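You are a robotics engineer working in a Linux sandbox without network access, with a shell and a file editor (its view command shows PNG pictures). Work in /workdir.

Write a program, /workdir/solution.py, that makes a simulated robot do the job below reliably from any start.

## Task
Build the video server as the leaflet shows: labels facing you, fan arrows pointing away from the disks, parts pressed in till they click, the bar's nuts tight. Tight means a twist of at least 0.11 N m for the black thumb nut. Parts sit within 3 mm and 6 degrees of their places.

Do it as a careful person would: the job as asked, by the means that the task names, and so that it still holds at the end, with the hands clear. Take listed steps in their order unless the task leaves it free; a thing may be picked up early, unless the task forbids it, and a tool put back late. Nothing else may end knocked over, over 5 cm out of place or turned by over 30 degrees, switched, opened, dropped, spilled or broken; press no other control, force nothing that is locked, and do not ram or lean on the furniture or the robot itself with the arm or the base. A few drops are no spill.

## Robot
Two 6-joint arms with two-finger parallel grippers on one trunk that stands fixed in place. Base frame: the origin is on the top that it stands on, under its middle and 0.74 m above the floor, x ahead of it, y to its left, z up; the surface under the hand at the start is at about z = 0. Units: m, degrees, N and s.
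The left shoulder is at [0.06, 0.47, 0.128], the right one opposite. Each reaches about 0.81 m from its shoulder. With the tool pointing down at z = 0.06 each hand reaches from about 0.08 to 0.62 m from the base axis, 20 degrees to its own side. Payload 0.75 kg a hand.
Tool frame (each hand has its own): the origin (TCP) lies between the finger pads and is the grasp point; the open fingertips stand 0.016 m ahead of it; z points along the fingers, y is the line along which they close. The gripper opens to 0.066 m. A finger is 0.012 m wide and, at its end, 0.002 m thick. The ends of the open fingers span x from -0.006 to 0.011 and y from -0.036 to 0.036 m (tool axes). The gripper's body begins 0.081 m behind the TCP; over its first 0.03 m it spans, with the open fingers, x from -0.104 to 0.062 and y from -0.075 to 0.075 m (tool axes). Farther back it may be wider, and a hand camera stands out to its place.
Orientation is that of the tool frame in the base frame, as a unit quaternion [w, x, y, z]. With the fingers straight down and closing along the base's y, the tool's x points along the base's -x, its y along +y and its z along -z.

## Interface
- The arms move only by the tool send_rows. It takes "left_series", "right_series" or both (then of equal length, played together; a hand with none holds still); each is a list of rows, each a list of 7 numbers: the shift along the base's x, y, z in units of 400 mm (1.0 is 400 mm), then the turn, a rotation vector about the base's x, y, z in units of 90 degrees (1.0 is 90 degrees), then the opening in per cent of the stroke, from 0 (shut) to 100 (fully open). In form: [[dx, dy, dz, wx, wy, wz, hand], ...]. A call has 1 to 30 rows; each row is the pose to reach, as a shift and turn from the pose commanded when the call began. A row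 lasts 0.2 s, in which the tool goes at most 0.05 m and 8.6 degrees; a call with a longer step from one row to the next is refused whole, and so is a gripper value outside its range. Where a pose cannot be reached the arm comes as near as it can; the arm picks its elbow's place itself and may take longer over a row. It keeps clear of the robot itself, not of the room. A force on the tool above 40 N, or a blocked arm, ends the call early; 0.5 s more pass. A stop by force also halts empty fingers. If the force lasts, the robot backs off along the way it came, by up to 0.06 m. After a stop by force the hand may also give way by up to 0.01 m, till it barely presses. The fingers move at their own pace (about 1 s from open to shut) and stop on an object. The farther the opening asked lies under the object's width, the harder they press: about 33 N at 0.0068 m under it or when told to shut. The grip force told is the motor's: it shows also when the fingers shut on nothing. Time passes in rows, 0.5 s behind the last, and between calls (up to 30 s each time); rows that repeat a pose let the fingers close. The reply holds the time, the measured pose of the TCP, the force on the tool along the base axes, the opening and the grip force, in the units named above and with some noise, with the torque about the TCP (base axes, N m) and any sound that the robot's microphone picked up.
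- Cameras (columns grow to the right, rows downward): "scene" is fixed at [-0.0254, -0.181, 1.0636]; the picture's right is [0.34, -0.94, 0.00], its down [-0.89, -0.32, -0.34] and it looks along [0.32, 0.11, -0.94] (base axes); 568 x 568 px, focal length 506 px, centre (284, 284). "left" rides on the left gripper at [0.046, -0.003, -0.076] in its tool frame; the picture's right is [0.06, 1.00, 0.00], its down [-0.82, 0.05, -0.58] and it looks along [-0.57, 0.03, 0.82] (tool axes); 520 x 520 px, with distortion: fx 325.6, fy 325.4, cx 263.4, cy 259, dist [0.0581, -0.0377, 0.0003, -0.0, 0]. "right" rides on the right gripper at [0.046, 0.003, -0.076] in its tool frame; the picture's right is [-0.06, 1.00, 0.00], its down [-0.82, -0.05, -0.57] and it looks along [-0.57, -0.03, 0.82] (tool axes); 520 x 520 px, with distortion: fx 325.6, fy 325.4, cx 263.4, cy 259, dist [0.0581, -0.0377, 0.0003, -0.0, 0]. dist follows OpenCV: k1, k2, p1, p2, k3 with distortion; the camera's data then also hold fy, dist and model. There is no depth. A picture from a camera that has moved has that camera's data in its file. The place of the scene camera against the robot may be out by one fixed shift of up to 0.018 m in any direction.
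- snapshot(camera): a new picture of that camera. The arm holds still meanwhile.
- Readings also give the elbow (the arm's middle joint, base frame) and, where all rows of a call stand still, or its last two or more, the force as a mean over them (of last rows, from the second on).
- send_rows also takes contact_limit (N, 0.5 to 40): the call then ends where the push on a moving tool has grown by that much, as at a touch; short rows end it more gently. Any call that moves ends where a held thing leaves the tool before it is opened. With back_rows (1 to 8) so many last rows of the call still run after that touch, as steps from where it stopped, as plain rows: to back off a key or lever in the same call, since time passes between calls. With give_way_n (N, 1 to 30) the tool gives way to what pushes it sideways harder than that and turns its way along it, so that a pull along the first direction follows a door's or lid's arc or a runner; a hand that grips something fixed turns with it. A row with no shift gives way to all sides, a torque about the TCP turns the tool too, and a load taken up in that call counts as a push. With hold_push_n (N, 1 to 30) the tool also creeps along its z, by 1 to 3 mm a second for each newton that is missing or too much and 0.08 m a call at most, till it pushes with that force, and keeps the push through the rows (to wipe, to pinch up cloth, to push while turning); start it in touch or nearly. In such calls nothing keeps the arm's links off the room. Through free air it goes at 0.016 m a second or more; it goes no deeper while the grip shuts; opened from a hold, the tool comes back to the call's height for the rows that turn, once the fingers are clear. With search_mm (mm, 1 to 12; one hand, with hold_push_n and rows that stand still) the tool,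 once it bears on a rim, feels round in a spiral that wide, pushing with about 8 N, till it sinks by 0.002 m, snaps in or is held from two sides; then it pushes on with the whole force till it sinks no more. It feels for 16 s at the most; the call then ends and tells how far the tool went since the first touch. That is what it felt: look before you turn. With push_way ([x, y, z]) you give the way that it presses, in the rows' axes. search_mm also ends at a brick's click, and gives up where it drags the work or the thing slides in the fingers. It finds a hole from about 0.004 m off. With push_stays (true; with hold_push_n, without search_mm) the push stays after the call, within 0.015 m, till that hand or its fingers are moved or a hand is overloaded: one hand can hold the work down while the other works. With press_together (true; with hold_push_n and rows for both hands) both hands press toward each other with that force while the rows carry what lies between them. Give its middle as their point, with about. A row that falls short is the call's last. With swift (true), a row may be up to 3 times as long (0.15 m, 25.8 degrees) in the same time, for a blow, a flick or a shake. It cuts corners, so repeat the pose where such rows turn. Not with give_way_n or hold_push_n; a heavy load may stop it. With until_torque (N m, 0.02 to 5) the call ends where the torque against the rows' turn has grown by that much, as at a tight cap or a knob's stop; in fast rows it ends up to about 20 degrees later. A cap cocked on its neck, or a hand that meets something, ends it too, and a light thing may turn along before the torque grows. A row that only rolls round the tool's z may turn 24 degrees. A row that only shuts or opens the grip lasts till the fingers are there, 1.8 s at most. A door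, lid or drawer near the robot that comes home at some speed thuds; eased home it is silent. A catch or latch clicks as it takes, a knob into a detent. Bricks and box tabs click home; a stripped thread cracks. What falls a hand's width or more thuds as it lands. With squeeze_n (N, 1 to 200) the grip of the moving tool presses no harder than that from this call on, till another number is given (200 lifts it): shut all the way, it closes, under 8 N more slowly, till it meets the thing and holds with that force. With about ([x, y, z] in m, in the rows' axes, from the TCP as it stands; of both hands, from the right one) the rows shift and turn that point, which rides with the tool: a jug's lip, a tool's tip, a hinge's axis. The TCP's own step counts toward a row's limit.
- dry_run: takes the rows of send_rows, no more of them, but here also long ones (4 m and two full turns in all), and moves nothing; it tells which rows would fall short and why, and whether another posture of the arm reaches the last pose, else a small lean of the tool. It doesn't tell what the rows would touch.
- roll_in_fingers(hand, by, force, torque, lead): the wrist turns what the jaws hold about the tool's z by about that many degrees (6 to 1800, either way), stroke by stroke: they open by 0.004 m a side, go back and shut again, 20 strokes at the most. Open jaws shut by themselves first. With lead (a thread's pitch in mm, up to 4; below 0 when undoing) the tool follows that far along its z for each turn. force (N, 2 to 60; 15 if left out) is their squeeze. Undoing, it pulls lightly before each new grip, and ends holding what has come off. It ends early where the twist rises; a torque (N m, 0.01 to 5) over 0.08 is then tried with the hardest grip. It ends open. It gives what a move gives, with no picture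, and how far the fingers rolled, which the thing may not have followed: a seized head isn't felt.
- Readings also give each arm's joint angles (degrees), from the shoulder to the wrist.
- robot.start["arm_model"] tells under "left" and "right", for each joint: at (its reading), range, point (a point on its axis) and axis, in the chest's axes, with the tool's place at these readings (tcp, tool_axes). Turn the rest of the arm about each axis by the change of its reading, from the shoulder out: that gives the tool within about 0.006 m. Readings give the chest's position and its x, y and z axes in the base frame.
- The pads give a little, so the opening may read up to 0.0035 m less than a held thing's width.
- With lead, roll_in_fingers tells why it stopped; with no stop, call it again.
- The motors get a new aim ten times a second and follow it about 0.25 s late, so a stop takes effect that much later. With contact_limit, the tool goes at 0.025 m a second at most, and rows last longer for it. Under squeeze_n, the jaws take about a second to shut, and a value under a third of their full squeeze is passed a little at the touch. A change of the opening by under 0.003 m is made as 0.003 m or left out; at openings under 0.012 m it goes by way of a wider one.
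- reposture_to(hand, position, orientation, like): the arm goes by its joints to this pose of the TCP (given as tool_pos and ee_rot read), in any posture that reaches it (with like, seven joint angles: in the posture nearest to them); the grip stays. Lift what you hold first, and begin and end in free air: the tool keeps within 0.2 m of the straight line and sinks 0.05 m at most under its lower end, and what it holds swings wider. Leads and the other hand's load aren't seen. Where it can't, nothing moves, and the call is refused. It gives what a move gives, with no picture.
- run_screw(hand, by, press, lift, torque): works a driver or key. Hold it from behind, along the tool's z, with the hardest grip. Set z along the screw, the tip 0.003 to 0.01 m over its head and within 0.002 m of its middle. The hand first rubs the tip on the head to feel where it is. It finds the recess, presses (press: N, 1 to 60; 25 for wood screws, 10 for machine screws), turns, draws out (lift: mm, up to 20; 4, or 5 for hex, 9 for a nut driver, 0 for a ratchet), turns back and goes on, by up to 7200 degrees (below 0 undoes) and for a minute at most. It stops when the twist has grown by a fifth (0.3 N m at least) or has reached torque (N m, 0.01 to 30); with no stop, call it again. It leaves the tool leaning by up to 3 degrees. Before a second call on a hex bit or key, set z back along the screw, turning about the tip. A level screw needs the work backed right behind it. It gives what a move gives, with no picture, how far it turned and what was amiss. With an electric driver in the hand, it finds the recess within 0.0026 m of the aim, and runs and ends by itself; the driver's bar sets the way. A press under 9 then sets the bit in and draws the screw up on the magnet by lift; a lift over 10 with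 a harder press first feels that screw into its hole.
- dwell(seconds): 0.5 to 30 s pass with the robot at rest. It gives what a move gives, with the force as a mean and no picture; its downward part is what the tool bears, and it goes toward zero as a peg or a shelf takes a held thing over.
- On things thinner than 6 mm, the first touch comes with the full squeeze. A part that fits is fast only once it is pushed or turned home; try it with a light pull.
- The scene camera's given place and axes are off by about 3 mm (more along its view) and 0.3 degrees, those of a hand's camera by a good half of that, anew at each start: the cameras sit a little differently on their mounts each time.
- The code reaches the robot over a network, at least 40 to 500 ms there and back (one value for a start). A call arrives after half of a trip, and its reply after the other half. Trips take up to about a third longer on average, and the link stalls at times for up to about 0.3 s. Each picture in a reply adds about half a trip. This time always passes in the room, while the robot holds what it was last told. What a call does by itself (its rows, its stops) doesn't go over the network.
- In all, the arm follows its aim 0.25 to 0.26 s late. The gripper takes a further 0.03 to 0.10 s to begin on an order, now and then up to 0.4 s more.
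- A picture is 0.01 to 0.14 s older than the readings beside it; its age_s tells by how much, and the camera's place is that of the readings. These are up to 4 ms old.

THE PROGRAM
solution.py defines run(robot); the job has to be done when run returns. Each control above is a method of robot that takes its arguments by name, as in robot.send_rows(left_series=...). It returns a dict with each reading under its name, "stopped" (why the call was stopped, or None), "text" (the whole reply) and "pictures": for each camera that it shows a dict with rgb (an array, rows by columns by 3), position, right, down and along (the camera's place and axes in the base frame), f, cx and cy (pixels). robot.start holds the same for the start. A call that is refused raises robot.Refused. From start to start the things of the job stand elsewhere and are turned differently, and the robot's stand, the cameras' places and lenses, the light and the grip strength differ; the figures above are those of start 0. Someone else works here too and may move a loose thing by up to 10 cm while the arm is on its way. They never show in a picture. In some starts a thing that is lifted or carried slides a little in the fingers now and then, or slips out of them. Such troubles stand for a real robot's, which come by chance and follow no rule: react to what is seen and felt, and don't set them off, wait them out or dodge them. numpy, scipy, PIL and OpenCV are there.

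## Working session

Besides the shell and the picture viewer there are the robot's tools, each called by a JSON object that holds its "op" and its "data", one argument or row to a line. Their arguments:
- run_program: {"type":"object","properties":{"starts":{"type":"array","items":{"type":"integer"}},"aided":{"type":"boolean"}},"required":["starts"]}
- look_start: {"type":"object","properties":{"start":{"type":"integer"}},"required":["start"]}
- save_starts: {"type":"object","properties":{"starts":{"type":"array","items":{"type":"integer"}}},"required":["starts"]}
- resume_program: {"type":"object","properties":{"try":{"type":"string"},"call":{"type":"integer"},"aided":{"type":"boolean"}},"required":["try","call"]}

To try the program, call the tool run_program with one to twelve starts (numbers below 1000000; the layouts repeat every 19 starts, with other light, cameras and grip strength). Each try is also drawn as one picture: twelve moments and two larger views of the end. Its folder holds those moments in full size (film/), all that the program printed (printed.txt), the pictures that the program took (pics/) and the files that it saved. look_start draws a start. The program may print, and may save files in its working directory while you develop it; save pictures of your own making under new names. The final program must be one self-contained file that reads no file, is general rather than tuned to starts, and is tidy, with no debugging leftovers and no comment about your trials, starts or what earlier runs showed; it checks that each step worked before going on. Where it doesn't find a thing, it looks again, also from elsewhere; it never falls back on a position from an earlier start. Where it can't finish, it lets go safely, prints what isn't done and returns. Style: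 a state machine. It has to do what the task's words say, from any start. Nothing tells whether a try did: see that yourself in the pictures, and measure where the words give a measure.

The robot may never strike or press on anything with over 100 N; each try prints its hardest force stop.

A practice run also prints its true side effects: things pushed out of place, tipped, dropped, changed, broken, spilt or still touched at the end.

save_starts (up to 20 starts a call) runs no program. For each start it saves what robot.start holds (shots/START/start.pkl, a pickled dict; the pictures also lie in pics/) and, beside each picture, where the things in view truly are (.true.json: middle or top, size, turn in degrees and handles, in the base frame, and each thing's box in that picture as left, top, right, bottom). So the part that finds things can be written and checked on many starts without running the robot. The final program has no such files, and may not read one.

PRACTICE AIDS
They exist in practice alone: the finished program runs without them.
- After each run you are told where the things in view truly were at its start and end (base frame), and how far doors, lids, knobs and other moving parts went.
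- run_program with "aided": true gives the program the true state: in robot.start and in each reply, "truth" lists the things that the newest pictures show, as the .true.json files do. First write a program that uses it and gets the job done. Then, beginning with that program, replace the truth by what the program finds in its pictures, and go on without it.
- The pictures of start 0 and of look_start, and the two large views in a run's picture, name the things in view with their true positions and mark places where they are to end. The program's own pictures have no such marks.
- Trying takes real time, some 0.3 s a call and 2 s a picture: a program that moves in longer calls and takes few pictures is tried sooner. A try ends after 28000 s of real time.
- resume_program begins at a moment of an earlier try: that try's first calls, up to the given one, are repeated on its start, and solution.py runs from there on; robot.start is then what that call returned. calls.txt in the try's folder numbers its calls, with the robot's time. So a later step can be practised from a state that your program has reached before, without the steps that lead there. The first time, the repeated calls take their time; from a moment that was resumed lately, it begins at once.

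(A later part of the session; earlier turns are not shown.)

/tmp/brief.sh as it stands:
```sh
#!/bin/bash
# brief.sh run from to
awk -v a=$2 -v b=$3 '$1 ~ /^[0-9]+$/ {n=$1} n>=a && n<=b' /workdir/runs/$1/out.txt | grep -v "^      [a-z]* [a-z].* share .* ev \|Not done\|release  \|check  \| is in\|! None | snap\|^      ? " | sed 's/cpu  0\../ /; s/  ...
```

{"op": "run_program", "data": {
  "starts": [70,72,73,74,75,68]
}}

```text
start 70: the program ran to its end; ended at 1748 s after 1568 calls; force stops 0; side effects: none; picture: runs/020_start70/film.png
truly, at the start (base frame, m): disk clamp bar middle [0.295, 0.235, 0.02], turned -90.0 degrees; heat sink middle [0.397, -0.235, 0.022], turned 96.0 degrees; red disk drive middle [0.28, 0.335, 0.046], turned -90.0 degrees; yellow disk drive middle [0.37, 0.335, 0.046], turned -90.0 degrees; green disk drive middle [0.235, 0.335, 0.046], turned -90.0 degrees; blue disk drive middle [0.325, 0.335, 0.046], turned -90.0 degrees; black thumb nut middle [0.414, 0.144, 0.014], turned 76.0 degrees; case fan middle [0.23, -0.175, 0.038], turned -90.0 degrees; push pin middle [0.417, -0.062, 0.015], turned 71.0 degrees; black thumb nut middle [0.412, 0.326, 0.014], turned -41.0 degrees; case fan middle [0.384, -0.326, 0.021], turned -119.0 degrees; push pin middle [0.268, -0.344, 0.015], turned -135.0 degrees; camera power card middle [0.317, -0.28, 0.034], turned -90.0 degrees; power module middle [0.583, -0.28, 0.013], turned -118.0 degrees; video server chassis middle [0.285, 0.033, 0.058], turned -90.0 degrees; video server kit board middle [0.305, 0.03, 0.017], turned -90.0 degrees
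truly, at the end (base frame, m): disk clamp bar middle [0.286, 0.114, 0.096], turned -90.0 degrees; heat sink middle [0.221, -0.06, 0.034], turned 90.0 degrees; red disk drive middle [0.231, 0.114, 0.055], turned -90.0 degrees; yellow disk drive middle [0.267, 0.114, 0.055], turned -90.0 degrees; green disk drive middle [0.303, 0.114, 0.055], turned -90.0 degrees; blue disk drive middle [0.339, 0.114, 0.055], turned -90.0 degrees; black thumb nut middle [0.201, 0.114, 0.105], turned -88.0 degrees; case fan middle [0.327, 0.024, 0.045], turned -90.0 degrees; black thumb nut middle [0.369, 0.114, 0.105], turned 47.0 degrees; case fan middle [0.243, 0.024, 0.045], turned -90.0 degrees; memory module middle [0.296, -0.06, 0.033], turned -90.0 degrees; memory module middle [0.269, -0.06, 0.033], turned -90.0 degrees; camera power card middle [0.326, -0.06, 0.044], turned -90.0 degrees; power module middle [0.362, -0.06, 0.04], turned -90.0 degrees; yellow cloth middle [0.287, 0.497, 0.019], its own corners [[0.176, 0.512, 0.005], [0.217, 0.485, 0.001], [0.35, 0.439, 0.001], [0.343, 0.596, 0.002]], 23% lying open; green cloth middle [0.453, 0.495, 0.018], its own corners [[0.503, 0.591, 0.001], [0.489, 0.463, 0.002], [0.507, 0.394, 0.001], [0.382, 0.554, 0.001]], 30% lying open
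left 0 setbacks 0 cpu 49 rss 355

start 72: the program ran to its end; ended at 7128 s after 3121 calls; force stops 0; side effects: none; picture: runs/020_start72/film.png
truly, at the start (base frame, m): disk clamp bar middle [0.295, 0.235, 0.02], turned -90.0 degrees; heat sink middle [0.415, -0.175, 0.023], turned -90.0 degrees; red disk drive middle [0.28, 0.335, 0.047], turned -90.0 degrees; yellow disk drive middle [0.369, 0.335, 0.047], turned -90.0 degrees; green disk drive middle [0.235, 0.335, 0.047], turned -90.0 degrees; blue disk drive middle [0.325, 0.335, 0.047], turned -90.0 degrees; black thumb nut middle [0.577, 0.309, 0.006], turned 98.0 degrees; case fan middle [0.459, -0.407, 0.013], turned 59.0 degrees; push pin middle [0.185, -0.339, 0.015], turned 53.0 degrees; black thumb nut middle [0.425, 0.016, 0.015], turned -112.0 degrees; case fan middle [0.32, -0.175, 0.039], turned -90.0 degrees; push pin middle [0.421, -0.079, 0.015], turned 50.0 degrees; memory module middle [0.23, -0.275, 0.023], turned -90.0 degrees; memory module middle [0.272, -0.275, 0.023], turned -90.0 degrees; camera power card middle [0.317, -0.28, 0.035], turned -90.0 degrees; power module middle [0.54, -0.281, 0.013], turned -79.0 degrees
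truly, at the end (base frame, m): disk clamp bar middle [0.284, 0.114, 0.096], turned -90.0 degrees; heat sink middle [0.221, -0.06, 0.034], turned -90.0 degrees; red disk drive middle [0.23, 0.114, 0.055], turned -90.0 degrees; yellow disk drive middle [0.266, 0.114, 0.055], turned -90.0 degrees; green disk drive middle [0.302, 0.114, 0.055], turned -90.0 degrees; blue disk drive middle [0.338, 0.114, 0.055], turned -90.0 degrees; black thumb nut middle [0.368, 0.114, 0.105], turned 92.0 degrees; case fan middle [0.243, 0.024, 0.045], turned -90.0 degrees; push pin middle [0.221, -0.024, 0.03], turned 147.0 degrees; black thumb nut middle [0.2, 0.114, 0.105], turned -7.0 degrees; case fan middle [0.327, 0.024, 0.045], turned -90.0 degrees; push pin middle [0.221, -0.096, 0.03], turned -52.0 degrees; memory module middle [0.296, -0.06, 0.033], turned -90.0 degrees; memory module middle [0.269, -0.06, 0.033], turned -90.0 degrees; camera power card middle [0.326, -0.06, 0.044], turned -90.0 degrees; power module middle [0.362, -0.06, 0.04], turned -90.0 degrees
left 0 setbacks 0 cpu 2804 rss 1276

start 73: the program ran to its end; ended at 1020 s after 761 calls; force stops 0; side effects: none; picture: runs/020_start73/film.png
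truly, at the start (base frame, m): disk clamp bar middle [0.295, 0.185, 0.02], turned -90.0 degrees; heat sink middle [0.435, -0.245, 0.022], turned 105.0 degrees; red disk drive middle [0.28, 0.285, 0.046], turned -90.0 degrees; yellow disk drive middle [0.37, 0.285, 0.046], turned -90.0 degrees; green disk drive middle [0.235, 0.285, 0.046], turned -90.0 degrees; blue disk drive middle [0.325, 0.285, 0.046], turned -90.0 degrees; black thumb nut middle [0.195, 0.34, 0.014], turned 123.0 degrees; case fan middle [0.385, -0.484, 0.013], turned -103.0 degrees; push pin middle [0.446, -0.089, 0.015], turned -76.0 degrees; black thumb nut middle [0.497, 0.228, 0.006], turned 162.0 degrees; case fan middle [0.32, -0.225, 0.038], turned -90.0 degrees; push pin middle [0.209, -0.352, 0.015], turned -24.0 degrees; memory module middle [0.23, -0.325, 0.023], turned -90.0 degrees; memory module middle [0.272, -0.325, 0.023], turned -90.0 degrees; camera power card middle [0.317, -0.33, 0.034], turned -90.0 degrees; power module middle [0.538, -0.327, 0.013], turned -118.0 degrees
truly, at the end (base frame, m): disk clamp bar middle [0.284, 0.064, 0.096], turned -90.0 degrees; heat sink middle [0.221, -0.11, 0.034], turned 91.0 degrees; red disk drive middle [0.231, 0.064, 0.055], turned -90.0 degrees; yellow disk drive middle [0.267, 0.064, 0.055], turned -90.0 degrees; green disk drive middle [0.303, 0.064, 0.055], turned -90.0 degrees; blue disk drive middle [0.339, 0.064, 0.055], turned -90.0 degrees; black thumb nut middle [0.201, 0.064, 0.105], turned -136.0 degrees; case fan middle [0.243, -0.026, 0.045], turned -90.0 degrees; black thumb nut middle [0.369, 0.064, 0.105], turned 136.0 degrees; case fan middle [0.327, -0.026, 0.045], turned -90.0 degrees; memory module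 middle [0.297, -0.11, 0.033], turned -90.0 degrees; memory module middle [0.269, -0.11, 0.033], turned -90.0 degrees; camera power card middle [0.327, -0.11, 0.044], turned -90.0 degrees; power module middle [0.362, -0.11, 0.04], turned -90.0 degrees; yellow cloth middle [0.288, 0.447, 0.019], its own corners [[0.176, 0.462, 0.005], [0.217, 0.435, 0.001], [0.35, 0.388, 0.001], [0.343, 0.546, 0.002]], 23% lying open; green cloth middle [0.453, 0.445, 0.018], its own corners [[0.503, 0.54, 0.001], [0.489, 0.413, 0.002], [0.507, 0.343, 0.001], [0.382, 0.504, 0.001]], 30% lying open
left 0 setbacks 0 cpu 36 rss 356

start 74: the program ran to its end; ended at 1678 s after 1668 calls; force stops 0; side effects: none; picture: runs/020_start74/film.png
truly, at the start (base frame, m): disk clamp bar middle [0.295, 0.235, 0.02], turned -90.0 degrees; heat sink middle [0.414, -0.175, 0.022], turned -90.0 degrees; red disk drive middle [0.28, 0.335, 0.046], turned -90.0 degrees; yellow disk drive middle [0.369, 0.335, 0.046], turned -90.0 degrees; green disk drive middle [0.235, 0.335, 0.046], turned -90.0 degrees; blue disk drive middle [0.325, 0.335, 0.046], turned -90.0 degrees; black thumb nut middle [0.413, 0.196, 0.014], turned 43.0 degrees; case fan middle [0.23, -0.175, 0.038], turned -90.0 degrees; black thumb nut middle [0.567, 0.276, 0.006], turned 58.0 degrees; case fan middle [0.509, -0.385, 0.013], turned -82.0 degrees; memory module middle [0.23, -0.275, 0.023], turned -90.0 degrees; memory module middle [0.272, -0.275, 0.023], turned -90.0 degrees; camera power card middle [0.317, -0.28, 0.034], turned -90.0 degrees; power module middle [0.523, -0.245, 0.013], turned 51.0 degrees; video server chassis middle [0.285, 0.033, 0.058], turned -90.0 degrees; video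 server kit board middle [0.305, 0.03, 0.017], turned -90.0 degrees
truly, at the end (base frame, m): disk clamp bar middle [0.294, 0.235, 0.02], turned -90.0 degrees; heat sink middle [0.221, -0.06, 0.034], turned -89.0 degrees; red disk drive middle [0.279, 0.335, 0.046], turned -90.0 degrees; yellow disk drive middle [0.368, 0.335, 0.046], turned -90.0 degrees; green disk drive middle [0.234, 0.335, 0.046], turned -90.0 degrees; blue disk drive middle [0.324, 0.335, 0.046], turned -90.0 degrees; black thumb nut middle [0.412, 0.196, 0.014], turned 43.0 degrees; case fan middle [0.23, -0.175, 0.038], turned -90.0 degrees; black thumb nut middle [0.567, 0.276, 0.006], turned 58.0 degrees; case fan middle [0.509, -0.385, 0.013], turned -82.0 degrees; memory module middle [0.297, -0.06, 0.033], turned -90.0 degrees; memory module middle [0.269, -0.06, 0.033], turned -90.0 degrees; camera power card middle [0.365, -0.278, 0.013], turned 9.0 degrees; power module middle [0.523, -0.245, 0.013], turned 51.0 degrees; yellow cloth middle [0.288, 0.497, 0.019], its own corners [[0.176, 0.512, 0.005], [0.217, 0.485, 0.001], [0.35, 0.438, 0.001], [0.343, 0.596, 0.002]], 23% lying open; green cloth middle [0.453, 0.495, 0.018], its own corners [[0.503, 0.59, 0.001], [0.489, 0.463, 0.002], [0.508, 0.392, 0.001], [0.382, 0.554, 0.001]], 30% lying open
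left 11 setbacks 8 cpu 51 rss 287

start 75: the program ran to its end; ended at 1294 s after 986 calls; force stops 0; side effects: none; picture: runs/020_start75/film.png
truly, at the start (base frame, m): disk clamp bar middle [0.295, 0.185, 0.02], turned -90.0 degrees; heat sink middle [0.415, -0.225, 0.022], turned -90.0 degrees; red disk drive middle [0.28, 0.285, 0.046], turned -90.0 degrees; yellow disk drive middle [0.37, 0.285, 0.046], turned -90.0 degrees; green disk drive middle [0.235, 0.285, 0.046], turned -90.0 degrees; blue disk drive middle [0.325, 0.285, 0.046], turned -90.0 degrees; black thumb nut middle [0.174, 0.312, 0.014], turned 133.0 degrees; case fan middle [0.344, -0.424, 0.017], turned -90.0 degrees; push pin middle [0.219, -0.415, 0.006], turned -59.0 degrees; black thumb nut middle [0.424, 0.152, 0.014], turned -179.0 degrees; case fan middle [0.446, -0.125, 0.021], turned -179.0 degrees; push pin middle [0.459, -0.43, 0.007], turned -104.0 degrees; memory module middle [0.23, -0.325, 0.023], turned -90.0 degrees; memory module middle [0.272, -0.325, 0.023], turned -90.0 degrees; camera power card middle [0.317, -0.33, 0.034], turned -90.0 degrees; power module middle [0.502, -0.343, 0.013], turned 119.0 degrees
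truly, at the end (base frame, m): disk clamp bar middle [0.285, 0.064, 0.096], turned -90.0 degrees; heat sink middle [0.221, -0.11, 0.034], turned -90.0 degrees; red disk drive middle [0.231, 0.064, 0.055], turned -90.0 degrees; yellow disk drive middle [0.267, 0.064, 0.055], turned -90.0 degrees; green disk drive middle [0.303, 0.064, 0.056], turned -90.0 degrees; blue disk drive middle [0.339, 0.064, 0.056], turned -90.0 degrees; black thumb nut middle [0.369, 0.064, 0.105], turned -159.0 degrees; case fan middle [0.243, -0.026, 0.045], turned -90.0 degrees; push pin middle [0.221, -0.074, 0.03], turned -160.0 degrees; black thumb nut middle [0.201, 0.064, 0.105], turned -149.0 degrees; case fan middle [0.327, -0.026, 0.045], turned -90.0 degrees; push pin middle [0.221, -0.146, 0.03], turned 83.0 degrees; memory module middle [0.297, -0.11, 0.033], turned -90.0 degrees; memory module middle [0.269, -0.11, 0.033], turned -90.0 degrees; camera power card middle [0.326, -0.11, 0.044], turned -90.0 degrees; power module middle [0.362, -0.11, 0.04], turned -90.0 degrees
left 0 setbacks 0 cpu 46 rss 375

start 68: the program ran to its end; ended at 1766 s after 1160 calls; force stops 2, the hardest at 40 N; side effects: none; picture: runs/020_start68/film.png
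truly, at the start (base frame, m): disk clamp bar middle [0.294, 0.185, 0.02], turned -90.0 degrees; heat sink middle [0.414, -0.225, 0.022], turned -90.0 degrees; red disk drive middle [0.279, 0.285, 0.046], turned -90.0 degrees; yellow disk drive middle [0.368, 0.285, 0.046], turned -90.0 degrees; green disk drive middle [0.234, 0.285, 0.046], turned -90.0 degrees; blue disk drive middle [0.324, 0.285, 0.046], turned -90.0 degrees; black thumb nut middle [0.185, 0.329, 0.014], turned -177.0 degrees; case fan middle [0.538, -0.38, 0.013], turned 40.0 degrees; push pin middle [0.517, -0.454, 0.007], turned 140.0 degrees; black thumb nut middle [0.414, 0.146, 0.014], turned 93.0 degrees; case fan middle [0.369, -0.476, 0.013], turned 8.0 degrees; push pin middle [0.173, -0.375, 0.015], turned -14.0 degrees; memory module middle [0.23, -0.325, 0.023], turned -90.0 degrees; memory module middle [0.272, -0.325, 0.023], turned -90.0 degrees; camera power card middle [0.317, -0.33, 0.034], turned -90.0 degrees; power module middle [0.076, -0.313, 0.013], turned 143.0 degrees
truly, at the end (base frame, m): disk clamp bar middle [0.265, 0.074, 0.096], turned -86.0 degrees; heat sink middle [0.216, -0.105, 0.034], turned -85.0 degrees; red disk drive middle [0.212, 0.069, 0.055], turned -85.0 degrees; yellow disk drive middle [0.248, 0.072, 0.055], turned -86.0 degrees; green disk drive middle [0.284, 0.075, 0.055], turned -86.0 degrees; blue disk drive middle [0.32, 0.077, 0.055], turned -85.0 degrees; black thumb nut middle [0.35, 0.08, 0.11], turned -81.0 degrees; case fan middle [0.315, -0.013, 0.045], turned -85.0 degrees; push pin middle [0.213, -0.069, 0.03], turned 93.0 degrees; black thumb nut middle [0.182, 0.067, 0.105], turned 129.0 degrees; case fan middle [0.231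, -0.02, 0.045], turned -86.0 degrees; push pin middle [0.219, -0.141, 0.03], turned -31.0 degrees; memory module middle [0.292, -0.099, 0.033], turned -85.0 degrees; memory module middle [0.264, -0.101, 0.033], turned -85.0 degrees; camera power card middle [0.321, -0.097, 0.044], turned -86.0 degrees; power module middle [0.356, -0.094, 0.04], turned -85.0 degrees
left 1 setbacks 10 cpu 204 rss 371
```

```bash
cd /workdir; for s in 70 72 73 74 75 68; do echo == $s; awk '$1 ~ /^[0-9]+$/ {n=$1} /Trouble|not found/ {print n, $0}' runs/020_start$s/out.txt | sed 's/Trouble in //; s/the arm was stopped: stopped in row//' | cut -c1-90 | head -40; done
```

```text
== 70
248 insert: the memory module sticks
263 insert: the memory module sticks
283 insert: the memory module sticks
296 insert: the memory module sticks
312 insert: the memory module sticks
570 insert: the camera power card does not go in
581 insert: the camera power card sticks
917 insert: the case fan does not go in
1131 insert: the case fan does not go in
1134 carry: there is no clear way
== 72
== 73
== 74
492 insert: the camera power card does not go in
725 insert: the camera power card does not go in
979 insert: the camera power card does not go in
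1166 insert: the camera power card does not go in
1373 insert: the camera power card does not go in
1447 insert: the camera power card sticks
1452 carry: the camera power card is not in the hand
1526 search: the arm was stopped: fell short
1664 The camera power card was not found.
== 75
63 grasp: it found no way there; nothing moved
135 grasp: it found no way there; nothing moved
294 plan: the push pin keeps needing a new plan
335 check: the push pin has not clicked
347 grasp: the fingers shut to 21 mm on the push pin
== 68
535 insert: the power module does not go in
550 insert: the power module does not go in
661 plan: the power module keeps needing a new plan
1031 insert: the thumb nut does not go in
1048 insert: the thumb nut does not go in
1052 carry:  7 (left hand): the force on the tool passed its limit at 40 N (the readings a
1056 carry:  7 (left hand): the force on the tool passed its limit at 40 N (the readings a
1060 carry:  5 (left hand): the held thing left the tool; the commanded pose is now the me
1144 plan: no grip takes the thumb nut to its seat
1147 examine: the arm was stopped: fell short
1150 examine: the arm was stopped: fell short
1153 examine: the arm was stopped: fell short
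1156 examine: the arm was stopped: fell short
```

```bash
cd /workdir; awk '$1 ~ /^[0-9]+$/ {print $6}' runs/020_start72/out.txt | sort | uniq -c | sort -rn | head -5; grep -n "search" runs/020_start72/out.txt | awk 'NR<14 || (NR>500 && NR<512)' | sed 's/  */ /g' | cut -c1-120; grep -B3 -A6 -m1 "search" runs/020_start72/out.txt | cut -c1-150; grep "search" runs/020_start72/out.txt | tail -4| cut -c1-120; head -18 runs/020_start72/out.txt | cut -c1-120
```

```text
    815 search
    172 plan
    171 approach
    168 examine
     22 carry
112: 275 362.6 cpu 1.2 r search missing {} at [ 60. -440.]
116: 281 373.1 cpu 1.2 r search missing {} at [ 60. -440.]
120: 287 383.6 cpu 1.2 r search missing {} at [ 60. -440.]
124: 293 394.2 cpu 1.1 r search missing {} at [ 60. -440.]
128: 299 404.7 cpu 1.1 r search missing {} at [ 60. -440.]
163: 378 508.0 cpu 2.0 r search missing {'case fan': 1} at [ 173.99 -437.52]
164: 380 512.7 cpu 2.8 r search missing {'case fan': 1} at [ 28.53 -200.55]
165: 382 518.5 cpu 3.2 r search missing {} at [ 118. -528.]
168: 386 526.6 cpu 1.8 r search missing {} at [ 173.99 -437.52]
170: 390 535.2 cpu 1.9 r search missing {} at [ 173.99 -437.52]
175: 398 554.4 cpu 2.1 r search missing {'case fan': 1} at [ 173.99 -437.52]
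176: 400 559.1 cpu 1.4 r search missing {'case fan': 1} at [ 81.7 -175.04]
177: 402 563.3 cpu 3.2 r search missing {'case fan': 1} at [ 126. -528.]
906:1700 3944.8 cpu 3.0 r search missing {'case fan': 1} at [ 173.99 -437.52]
907:1702 3950.4 cpu 2.2 r search missing {'case fan': 1} at [ 81.7 -175.04]
908:1704 3955.3 cpu 4.3 r search missing {'case fan': 1} at [ 126. -528.]
909:1706 3961.7 cpu 4.0 r search missing {} at [ 174.64 -438.2 ]
912:1710 3971.2 cpu 2.1 r search missing {'case fan': 1} at [ 173.99 -437.52]
913:1712 3975.8 cpu 2.1 r search missing {'case fan': 1} at [ 81.7 -175.04]
914:1714 3980.3 cpu 3.7 r search missing {'case fan': 1} at [ 106. -368.]
915:1716 3986.0 cpu 3.8 r search missing {} at [ 174.64 -438.2 ]
920:1724 4008.3 cpu 2.7 r search missing {'case fan': 1} at [ 173.99 -437.52]
921:1726 4013.6 cpu 3.1 r search missing {'case fan': 1} at [ 81.7 -175.04]
922:1728 4019.5 cpu 3.9 r search missing {'case fan': 1} at [ 124. -528.]
 271  355.6 cpu  0.0 r release  
 271  355.6 cpu  0.3 r plan     power module right w26 ->spot [ 240. -360.   23.] cost 12.7 tilt 45/45 q [[42, 12, 125, -43, 72, -39], [7, 18, 117, 75
 273  360.3 cpu  0.2 r approach power module [  60. -440.   46.] up [ 0. -1.  0.] share 0.47 ev [  17. -217.    0. -203.]
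 275  362.6 cpu  1.2 r search   missing {} at [  60. -440.]
 277  366.8 cpu  0.2 r examine  power module [  60.8 -439.5   46. ] up [-0.01 -1.    0.01] share 0.58 ev [ 71.  29. -37.   0.]
 277  366.8 cpu  0.2 r plan     power module right w26 ->spot [ 240. -360.   23.] cost 12.7 tilt 45/45 q [[42, 11, 125, -43, 72, -40], [7, 18, 117, 75
 279  370.8 cpu  0.2 r approach power module [  60.8 -439.5   46. ] up [-0.01 -1.    0.01] share 0.47 ev [ 71.  29. -37.   0.]
 281  373.1 cpu  1.2 r search   missing {} at [  60. -440.]
 283  377.3 cpu  0.2 r examine  power module [  60.8 -439.5   46.1] up [-0.01 -1.    0.  ] share 0.58 ev [ 71.  29. -37.   0.]
 283  377.3 cpu  0.2 r plan     power module right w26 ->spot [ 240. -360.   23.] cost 12.7 tilt 45/45 q [[42, 11, 125, -43, 72, -40], [7, 18, 117, 75
2598 6481.2 cpu  5.9 r search   missing {'case fan': 1} at [ 292. -436.]
2600 6489.4 cpu 10.2 r search   missing {'case fan': 1} at [ 165.22 -467.21]
2602 6502.3 cpu  8.4 r search   missing {'case fan': 1} at [  28.53 -200.55]
2604 6513.1 cpu  6.0 r search   missing {} at [  78. -372.]
  38   49.5 cpu 11.6 l survey   missing {}
      memory module [ -12.7 -304.9   23.8] up [0.02 0.   1.  ] share 0.68 ev [30. -2.]
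      memory module [ -55.  -305.1   23.5] up [ 0.02 -0.    1.  ] share 0.63 ev [16. -3.]
      camera power card [  32.2 -310.6   34.2] up [ 0. -0.  1.] share 0.76 ev [23.  0.]
      red disk [ -5.9 304.8  47.7] up [-0.03 -0.    1.  ] share 0.69 ev [ 41. -98.]
      yellow disk [ 85.  304.7  47.3] up [-0. -0.  1.] share 0.67 ev [ 28. -23.]
      green disk [-50.3 304.9  46.7] up [-0.01  0.    1.  ] share 0.74 ev [ 24. -57.]
      blue disk [ 40.  304.8  47.2] up [-0. -0.  1.] share 0.65 ev [ 39. -49.]
      disk clamp bar [  9.9 205.4  20.3] up [-0.   -0.01  1.  ] share 0.77 ev [0.]
      power module [ 256.  -312.    12.2] up [ 1.   -0.    0.01] share 0.69 ev [  17. -180.    0. -165.]
      heat sink [ 130.2 -204.6   22.6] up [-0.01 -0.    1.  ] share 0.71 ev [0.]
      case fan [  35.3 -205.    38.9] up [ 0.01 -0.01  1.  ] share 0.63 ev [114.   0.   0. -44. -21. -69. -26. -26.]
      case fan [ 174.5 -438.    12. ] up [ 0.01 -1.   -0.  ] share 0.63 ev [108. 108. 108.   1.   0. -88.   0.   0.]
      thumb nut [292.6 278.5   5.7] up [ 0. -0.  1.] share 0.78 ev [0.]
      thumb nut [139.9 -13.9  15.4] up [ 0. -0.  1.] share 0.77 ev [0.]
      push pin [ 136.  -108.4   14.7] up [1. 0. 0.] share 0.79 ev [0.]
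      push pin [-100.5 -369.1   14.4] up [ 1. -0. -0.] share 0.78 ev [0.]
  38   49.5 cpu  0.1 l plan     heat sink right w40 ->seat [-64. -90.  35.] cost 0.2 tilt 1/0 q [[41, 28, 87, -2, 65, -4
```

```bash
cd /workdir; /tmp/brief.sh 020_start74 230 520 150 | head -70; /tmp/brief.sh 020_start74 1373 1460 150
```

```text
 234 294.2 r insert height 7.7 miss [ 0.2 0.2 -0. -0. -0. -0.1] c False F [1.0, 0.5, 7.3]
 236 297.9 r press height 0.2 miss [-0.3 -0.1 -0. -0.3 0.1 0.1] c True F [0.1, 1.6, 29.7]
 241 302.5 r plan camera power card right w2 ->seat [ 42. -90. 44.] cost 0.2 tilt 0/0 q [[37, 3, 122, -1, 55, -49], [57, 31, 77, -1, 72, -28]]
 243 305.3 r approach camera power card [ 32.2 -310.1 34.4] up [-0. -0. 1.] share 0.77 ev [28. 0.]
 251 312.9 r grasp width 0.0 miss [-0.2 0.2 -0.5 0. 0. 0.1]
 253 318.1 r carry share 0.74 in hand [ 1.4 0.1 0.7 -0.1 -2.5 0. ] ev [28. 0.]
 down 261 off [0. 0.] from [-1. 1. 0.3] to [15.6 13.4 11.1] lag [3.5] xy [-0.5 1.3] NO
 down 274 off [-0. 1.1] from [0. 0.2 0. ] to [15.6 13.4 11.1] lag [1.5 3.3] xy [-0.4 1.3] NO
 down 288 off [ 0. -1.1] from [-0.2 -0.1 0.3] to [15.6 13.4 11.1] lag [1.3 3.1] xy [0.1 0.2] NO
 down 305 off [-1.1 -0. ] from [ 0.5 -0.5 -0.1] to [15.6 13.4 11.1] lag [0.8 2.9] xy [ 0.6 -0.2] NO
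 down 317 off [1.1 0. ] from [ 1.1 -0.2 2.2] to [15.6 13.4 11.1] lag [6.1] xy [ 1.2 -0.2] NO
 down 329 off [-1.1 1.1] from [-1.5 0.7 2.1] to [15.6 13.4 11.1] lag [5.8] xy [-0.8 0. ] NO
 down 342 off [1.1 1.1] from [-0.8 0.5 -0.2] to [15.6 13.4 11.1] lag [0.9 2.7] xy [-0.6 0.5] NO
 down 352 off [-1.1 -1.1] from [-0.3 0.2 0.2] to [15.6 13.4 11.1] lag [0.9 3. ] xy [ 0. -0.1] NO
 down 364 off [ 1.1 -1.1] from [ 1.7 -1. 2.2] to [15.6 13.4 11.1] lag [6.2] xy [ 1.4 -1. ] NO
 down 374 off [-0. 2.2] from [-1.2 0.8 -2.2] to [15.6 13.4 11.1] lag [0.4 2.6] xy [-0.4 0.1] NO
 down 388 off [ 0. -2.2] from [-0.8 -0.4 -0.7] to [15.6 13.4 11.1] lag [0.8 2.7] xy [-0.8 0.1] NO
 down 404 off [-1.1 2.2] from [-0.5 0.8 1.9] to [15.6 13.4 11.1] lag [0.7 2.9] xy [ 0.8 -0.4] NO
 down 418 off [1.1 2.2] from [ 1.5 -0.7 2.6] to [15.6 13.4 11.1] lag [6.5] xy [ 2.4 -0.6] NO
 down 422 off [-1.1 -2.2] from [ 0.1 0.4 -0.2] to [15.6 13.4 11.1] lag [2.2] xy [ 0.2 -0.4] NO
 down 432 off [ 1.1 -2.2] from [-0.5 0.3 -0. ] to [15.6 13.4 11.1] lag [0.6 2.8] xy [-0.6 -0.1] NO
 down 448 off [-0. 3.3] from [-2. 0.7 2.6] to [15.6 13.4 11.1] lag [6.6] xy [-1.1 0.6] NO
 down 464 off [ 0. -3.3] from [-0.6 0.7 -0.3] to [15.6 13.4 11.1] lag [1.1 2.7] xy [-0.2 0.2] NO
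 down 482 off [-0. 4.4] from [ 0. 0.2 -0.5] to [15.6 13.4 11.1] lag [0.8 2.9] xy [0.4 0.3] NO
 down 490 off [ 0. -4.4] from [-0.3 0.1 0.7] to [15.6 13.4 11.1] lag [0.7 2.7] xy [-0.3 0.1] NO
 492 507.8 cpu 1.1 r insert height 21.4 miss [ 0.2 -3.9 -0. -0.1 0. -0.1] c False F [1.8, 2.6, -6.5]
Trouble in insert: the camera power card does not go in
 495 510.2 r recover 
 495 510.2 r plan camera power card right w1 ->seat [ 42. -90. 44.] cost 6.1 tilt 2/3 q [[58, 29, 67, -2, 85, -28], [58, 33, 73, -3, 76, -27]]
 497 513.1 r carry share 0.55 in hand [ 0.3 -0.1 0.3 0.5 -0.9 -0.1] ev [28. 0.]
 down 513 off [0. 0.] from [-0.2 -0.8 -0.7] to [15.6 13.4 11.1] lag [1.2 3.3] xy [ 0.4 -1.3] NO
 down 529 off [0. 1.1] from [-0.7 0.1 -0.2] to [15.6 13.4 11.1] lag [1.2 3.2] xy [0.7 0.2] NO
 down 538 off [-0. -1.1] from [ 0. -0.4 0.1] to [15.6 13.4 11.1] lag [1. 3.] xy [ 0.9 -0.1] NO
 down 552 off [-1.1 0. ] from [ 0.4 -0.2 1.7] to [15.6 13.4 11.1] lag [-0.4 1.7 4. ] xy [ 1.1 -1. ] NO
 down 566 off [ 1.1 -0. ] from [-0.7 -0.4 -0.9] to [15.6 13.4 11.1] lag [-0.4 1.8 4.1] xy [-0.1 -0.5] NO
 down 582 off [-1.1 1.1] from [-0.1 -0.3 1.3] to [15.6 13.4 11.1] lag [-0.3 1.9 4.1] xy [ 1. -0.2] NO
 down 600 off [1.1 1.1] from [-0.7 -1.6 -0.4] to [15.6 13.4 11.1] lag [-0.2 2. 4.2] xy [ 0.3 -0.2] NO
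 down 607 off [-1.1 -1.1] from [-0.1 -0.1 0.6] to [15.6 13.4 11.1] lag [0.4 2. 4.3] xy [0.7 0.1] NO
 down 618 off [ 1.1 -1.1] from [-0.2 -0.1 0.4] to [15.6 13.4 11.1] lag [-0.2 2. 4.3] xy [0.1 0.1] NO
 down 627 off [0. 2.2] from [0.1 0.6 0.1] to [15.6 13.4 11.1] lag [1.9 1.9 4.2] xy [ 0.8 -0.4] NO
 down 635 off [-0. -2.2] from [ 0. -0.4 0.1] to [15.6 13.4 11.1] lag [-0.3 1.9 4.2] xy [0.3 0.1] NO
 down 650 off [-1.1 2.2] from [ 0.5 -0.9 -0.4] to [15.6 13.4 11.1] lag [0.2 2.6] xy [ 0.6 -0.7] NO
 down 664 off [1.1 2.2] from [ 1.2 -0.4 1.7] to [15.6 13.4 11.1] lag [5.4] xy [1.6 1. ] NO
 down 672 off [-1.1 -2.2] from [-0.3 0.1 0.6] to [15.6 13.4 11.1] lag [-0.3 1.8 4.1] xy [ 0.9 -0.4] NO
 down 684 off [ 1.1 -2.2] from [ 0.8 -0.7 1.8] to [15.6 13.4 11.1] lag [5.7] xy [ 1.2 -0.6] NO
 down 696 off [0. 3.3] from [ 0.3 0.4 -1. ] to [15.6 13.4 11.1] lag [1.1 1.9 4.1] xy [ 0.5 -0.2] NO
 down 704 off [-0. -3.3] from [-0.2 -0.4 -0.1] to [15.6 13.4 11.1] lag [0.1 2.1 4.3] xy [0.2 0. ] NO
 down 715 off [0. 4.4] from [-0.1 -0.2 -0.3] to [15.6 13.4 11.1] lag [0.1 2.2 4.2] xy [ 0.9 -0.1] NO
 down 723 off [-0. -4.4] from [0.1 0.4 0.3] to [15.6 13.4 11.1] lag [0.8 2.2 4.5] xy [0.6 0.1] NO
1373 1211.7 r insert height 21.7 miss [-0.4 -4. 0. 0. -0.1 -0.2] c False F [-0.2, 1.0, -7.8]
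Trouble in insert: the camera power card does not go in
1376 1213.9 r recover 
1376 1213.9 r plan camera power card right w1 ->seat [ 42. -90. 44.] cost 18.1 tilt 6/6 q [[40, 0, 116, -6, 66, -43], [59, 34, 71, -5, 79, -26]]
1378 1217.8 r carry share 0.53 in hand [-2.2 -0.5 -0.5 0.6 -1.2 0. ] ev [28. 0.]
 down 1387 off [0. 0.] from [ 0. -0.4 1. ] to [15.6 13.4 11.1] lag [4.6 6.6] xy [-0.1 1.6] NO
 down 1397 off [-0. 1.1] from [0.2 0.3 0.7] to [15.6 13.4 11.1] lag [4. 6.] xy [0.3 1.1] NO
 down 1407 off [ 0. -1.1] from [-0.5 -0.1 -0.6] to [15.6 13.4 11.1] lag [2.9 5.1] xy [-0.5 1.2] NO
 down 1419 off [-1.1 -0. ] from [ 0.3 -0.3 -0. ] to [15.6 13.4 11.1] lag [2.6 4.7 6.7] xy [0.5 0.1] NO
 down 1433 off [1.1 0. ] from [-0.7 -0.3 0.3] to [15.6 13.4 11.1] lag [2. 3.8 5. ] xy [-0.7 2.3] NO
 down 1446 off [-1.1 1.1] from [ 0.4 -0.8 -1.8] to [15.6 13.4 11.1] lag [-0.1 1.8 3.4] xy [0.4 1. ] ok
 down 1447 off [-1.1 1.1] from [0.4 1. 3.4] to [4.7] lag [8.2] xy [0.5 3.2] NO
1447 1272.8 r insert height 12.8 miss [ 0.5 3.2 0.1 1. -0.5 0. ] c False F [0.8, 2.8, 13.6]
Trouble in insert: the camera power card sticks
1450 1275.0 r recover 
1450 1275.0 r plan camera power card right w1 ->rack [ 32. -310. 34.] cost 18.9 tilt 6/6 q [[59, 34, 66, -5, 84, -26], [41, 5, 119, -6, 59, -42]]
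1452 1279.3 r carry 
Trouble in carry: the camera power card is not in the hand
1455 1282.7 r recover 
1457 1284.9 r search missing {'camera power card': 1} at [ 32.2 -310.45]
1459 1287.2 r search missing {'camera power card': 1} at [ 74. -404.]
```

```bash
cd /workdir; ls runs/020_start74/ | grep load | tr '\n' ' '; cat /tmp/m.py; python /tmp/m.py 3 420 "(280,380,500)" 020s74:253,495,497,1376,1378,1452
```

```text
o0048_load.jpg o0067_load.jpg o0090_load.jpg o0120_load.jpg o0144_load.jpg o0162_load.jpg o0192_load.jpg o0221_load.jpg o0253_load.jpg o0495_load.jpg o0497_load.jpg o0728_load.jpg o0730_load.jpg o0982_load.jpg o0984_load.jpg o1169_load.jpg o1171_load.jpg o1376_load.jpg o1378_load.jpg o1450_load.jpg o1452_load.jpg import sys,cv2,numpy as np,glob
# m.py cols size crop(x0,y0,w in 1040 px) files...
cols,size=int(sys.argv[1]),int(sys.argv[2]); c=eval(sys.argv[3]); ims=[]
for a in sys.argv[4:]:
    r,n=a.split(':')
    for k in n.split(','):
        f=(glob.glob('/workdir/runs/%s/o%04d_*.jpg'%(r.replace('s','_start'),int(k))) or [None])[0]
        if f is None: print("no",r,k); continue
        im=cv2.imread(f)
        if c: im=im[c[1]:c[1]+c[2],c[0]:c[0]+c[2]]
        im=cv2.resize(im,(size,size),interpolation=cv2.INTER_AREA); cv2.putText(im,r+':'+k,(2,size-5),0,.5,(255,0,255)); ims.append(im)
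while len(ims)%cols: ims.append(np.zeros_like(ims[0]))
cv2.imwrite('/workdir/v/a.png',np.vstack([np.hstack(ims[i:i+cols]) for i in range(0,len(ims),cols)]))
```

View /workdir/v/a.png

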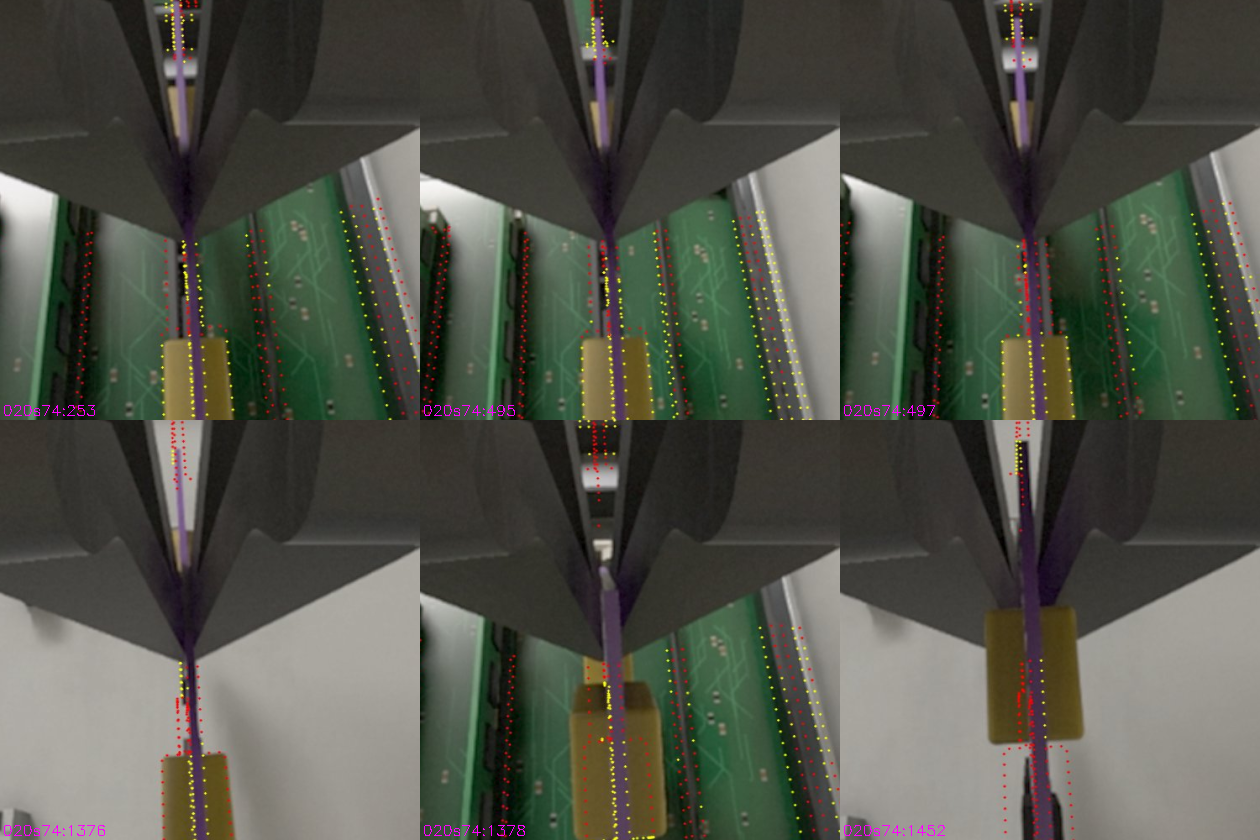

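```bash
cd /workdir; python /tmp/m.py 2 700 None 020s74:253,221 ; grep -n "moved" runs/020_start74/out.txt | head; sed -n '/^class Edges/,$p' src/d_vision.py
```

```text
class Edges:
    """How well a picture shows the edges of some bodies, as they are shifted sideways.

    Across each edge the expected run of colours is compared with the picture. The bodies
    are taken to move together, by a step about the pivot."""

    HALF = 7
    VIVID = (2 * np.eye(3) - 1 / 3).astype(np.float32)

    def __init__(self, view, scene, bodies, pivot, reach=5.0, grain=1.0, most=700, marks_only=False):
        self.count = 0
        self.pitch = pitch = 0.5 * grain
        eye, to_camera = view.pose[:3, 3], inv(view.pose)
        points, tangents = [], []
        for body in bodies:
            shape = body.shape
            ways = unit(apply(inv(body.pose), eye) - shape.points)
            facing = np.einsum("nkj,nj->nk", shape.sides, ways) > 0
            shown = np.where(shape.smooth, facing[:, 0] != facing[:, 1], facing.any(1))
            if marks_only:
                shown &= (shape.outward * ways).sum(1) > 0.33
            points.append(apply(body.pose, shape.points[shown]))
            tangents.append(shape.tangents[shown] @ body.pose[:3, :3].T)
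        points, tangents = np.vstack(points), np.vstack(tangents)
        ids = np.flatnonzero(view.inside(view.project(points), 3 + 3 * grain))
        ids = ids[np.random.default_rng(0).permutation(len(ids))[:4 * most]]
        ids = ids[view.sees(scene, points[ids], 0.4)][:int(1.6 * most)]
        if not len(ids):
            return
        local, along = apply(to_camera, points[ids]), tangents[ids] @ view.pose[:3, :3]
        xy = local[:, :2] / local[:, 2:]
        way = along[:, :2] - xy * along[:, 2:]
        way, length = unit(way), np.minimum(norm(way, axis=1), 1)
        across = way[:, ::-1] * [-1, 1]
        pixel = 1 / view.focal[0]

        # The expected profiles, blurred like the picture.
        spots = (np.arange(-self.HALF - 3, self.HALF + 3) + 0.5) * pitch
        colours = view.cast(scene, (xy[:, None] + across[:, None] * spots[:, None] * pixel).reshape(-1, 2))[2]
        jumps = np.diff(colours.reshape(len(ids), -1, 3), axis=1) @ self.VIVID
        own = norm(jumps[:, self.HALF + 2], axis=1)
        keep = np.flatnonzero((own > 9) & np.isfinite(jumps).all((1, 2)))[:most]
        if not len(keep):
            return
        lag = np.arange(-self.HALF - 2, self.HALF + 3)
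        kernel = np.exp(-0.5 * ((lag[2:-2, None] - lag) / 2.2) ** 2)
        window = np.exp(-0.5 * (lag[2:-2] / 4.5) ** 2)
        expected = np.einsum("ij,njc->nic", kernel / kernel[self.HALF].sum(), jumps[keep])
        ids, local, xy, way, across = ids[keep], local[keep], xy[keep], way[keep], across[keep]

        # The profiles in the picture, and their likeness to the expected ones at each shift.
        span = int(np.ceil(reach / pitch))
        spots = (np.arange(-self.HALF - span - 1, self.HALF + span + 1) + 0.5) * pitch * pixel
        lines = xy[:, None] + across[:, None] * spots[:, None]
        lines = view.pixels(lines)[:, None] + (way[:, None] * np.c_[[-1.2, 0, 1.2]] * grain)[:, :, None]
        seen = view.colours(lines, 0.65 * grain).mean(1) @ self.VIVID
        seen = np.lib.stride_tricks.sliding_window_view(np.diff(seen, axis=1), 2 * self.HALF + 1, axis=1)
        strength = np.sqrt(np.einsum("nic,i->n", expected ** 2, window))
        energy = np.einsum("nsci,nsci,i->ns", seen, seen, window.astype(np.float32))
        overlap = np.einsum("nsci,nic->ns", seen, (expected * window[:, None]).astype(np.float32))
        floor = 2.5 ** 2 + (0.12 * strength) ** 2
        self.likeness = overlap / strength[:, None] / np.sqrt(energy + floor[:, None])
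        self.shifts = np.arange(-span, span + 1) * pitch
        self.weight = np.minimum(own[keep] / 45, 1.0) * length[keep]
        self.count, self.points = len(ids), points[ids]
        pull = np.c_[across, -(across * xy).sum(1)] / local[:, 2:] / pixel @ view.pose[:3, :3].T
        self.jacobian = np.c_[pull, rad(np.cross(self.points - pivot, pull))]

    def likeness_at(self, steps):
        """Each edge's likeness after each of these steps."""
        index = np.rint((self.jacobian @ steps.T - self.shifts[0]) / self.pitch).astype(int)
        values = np.take_along_axis(self.likeness, np.clip(index, 0, len(self.shifts) - 1), 1)
        return np.where((index >= 0) & (index < len(self.shifts)), values, 0)

    def merit(self, steps):
        return self.weight @ np.maximum(self.likeness_at(steps), 0) ** 2

    def offsets(self, step, sigma):
        """Where each edge is found near its place after the step, and how surely."""
        now = self.jacobian @ step
        odds = np.exp(12 * (self.likeness - 0.55) - 0.5 * ((self.shifts - now[:, None]) / sigma) ** 2)
        total = odds.sum(1) + 1e-12
        found = odds @ self.shifts / total
        return found, self.weight * total / (total + 3) / (1 + ((found - now) / sigma) ** 2)


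class Fit:
    """The step that lays edges on a picture, its information, the bias that the prior gave
    it and the share of edges found."""

    def __init__(self, edge_sets, prior, start=None, search=0):
        edge_sets = [e for e in edge_sets if e.count]
        self.step, self.bias, self.information = np.zeros(6), np.zeros(6), np.zeros((6, 6))
        self.share, self.count = 0.0, sum(e.weight.sum() for e in edge_sets)
        if not edge_sets:
            return
        centre = np.zeros(6) if start is None else start
        stiffness, step = inv(prior), np.zeros(6)
        if search:
            step = self.best_guess(edge_sets, prior, search)
        for sigma in (4, 3, 2.5, 2, 2, 2):
            information, pull = np.zeros((6, 6)), np.zeros(6)
            for e in edge_sets:
                found, weight = e.offsets(step, sigma * e.pitch)
                weight = weight / (1.6 * e.pitch) ** 2 / np.sqrt(1 + e.count / 60)
                information += e.jacobian.T * weight @ e.jacobian
                pull += e.jacobian.T * weight @ found
            step = np.linalg.solve(information + stiffness, pull + stiffness @ centre)
        self.step, self.information = step, information
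        self.bias = step - np.linalg.solve(information + 0.02 * stiffness, pull + 0.02 * stiffness @ centre)
        self.share = sum(e.weight @ np.clip(e.likeness_at(step[None])[:, 0] * 2.5 - 0.75, 0, 1)
                         for e in edge_sets) / self.count

    @staticmethod
    def best_guess(edge_sets, prior, tries):
        rng, root = np.random.default_rng(1), np.linalg.cholesky(prior)
        steps = np.vstack([np.zeros(6), rng.normal(size=(tries, 6)) @ root.T])
        for scale in (0.4, 0.2, 0.1, 0):
            merit = sum(e.merit(steps) for e in edge_sets)
            merit *= 1 - 0.01 * (np.linalg.solve(root, steps.T) ** 2).sum(0)
            best = steps[np.argsort(-merit)[:8]]
            steps = np.vstack([best, np.repeat(best, tries // 16, 0)
                               + scale * rng.normal(size=(8 * (tries // 16), 6)) @ root.T])
        return best[0]


def align(views, bodies, pivot, prior, move_views=False, finest=1.0):
    """Lays the bodies on their edges in the views, from coarse to fine. Moves either the
    bodies together or the views. Returns the last fit, with the whole step."""
    points = np.vstack([apply(body.pose, body.shape.points[::3]) for body in bodies])
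    steps = np.linalg.cholesky(prior).T[:, None]
    blur = size = 0.0
    for view in views:
        shown = points[view.inside(view.project(points))]
        if len(shown):
            moved = shown + steps[..., :3] + np.cross(rad(steps[..., 3:]), shown - pivot)
            blur = max(blur, np.median(norm(view.project(moved) - view.project(shown), axis=(0, 2))))
            size = max(size, np.ptp(view.project(shown), axis=0).max())
    grains = [grain for grain, least in ((5, 10), (3, 4.5), (1.8, 1.8))
              if blur > least and finest < grain < size / 14] + [finest]
    total = np.zeros(6)
    for stage, grain in enumerate(grains):
        reach = 4.5 * grain if stage else np.clip(2.4 * blur, 4 * grain, 45)
        edge_sets = [Edges(view, view.scene(bodies), bodies, pivot, reach, grain, 700 if grain < 2 else 350)
                     for view in views]
        fit = Fit(edge_sets, prior, -total, search=500 if stage == 0 and blur > 1.8 else 0)
        motion = nudged(shift(*pivot), fit.step) @ shift(*-pivot)
        for thing in views if move_views else bodies:
            thing.pose = (inv(motion) if move_views else motion) @ thing.pose
        total, pivot = total + fit.step, apply(inv(motion) if move_views else motion, pivot)
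    fit.step = total
    return fit
```

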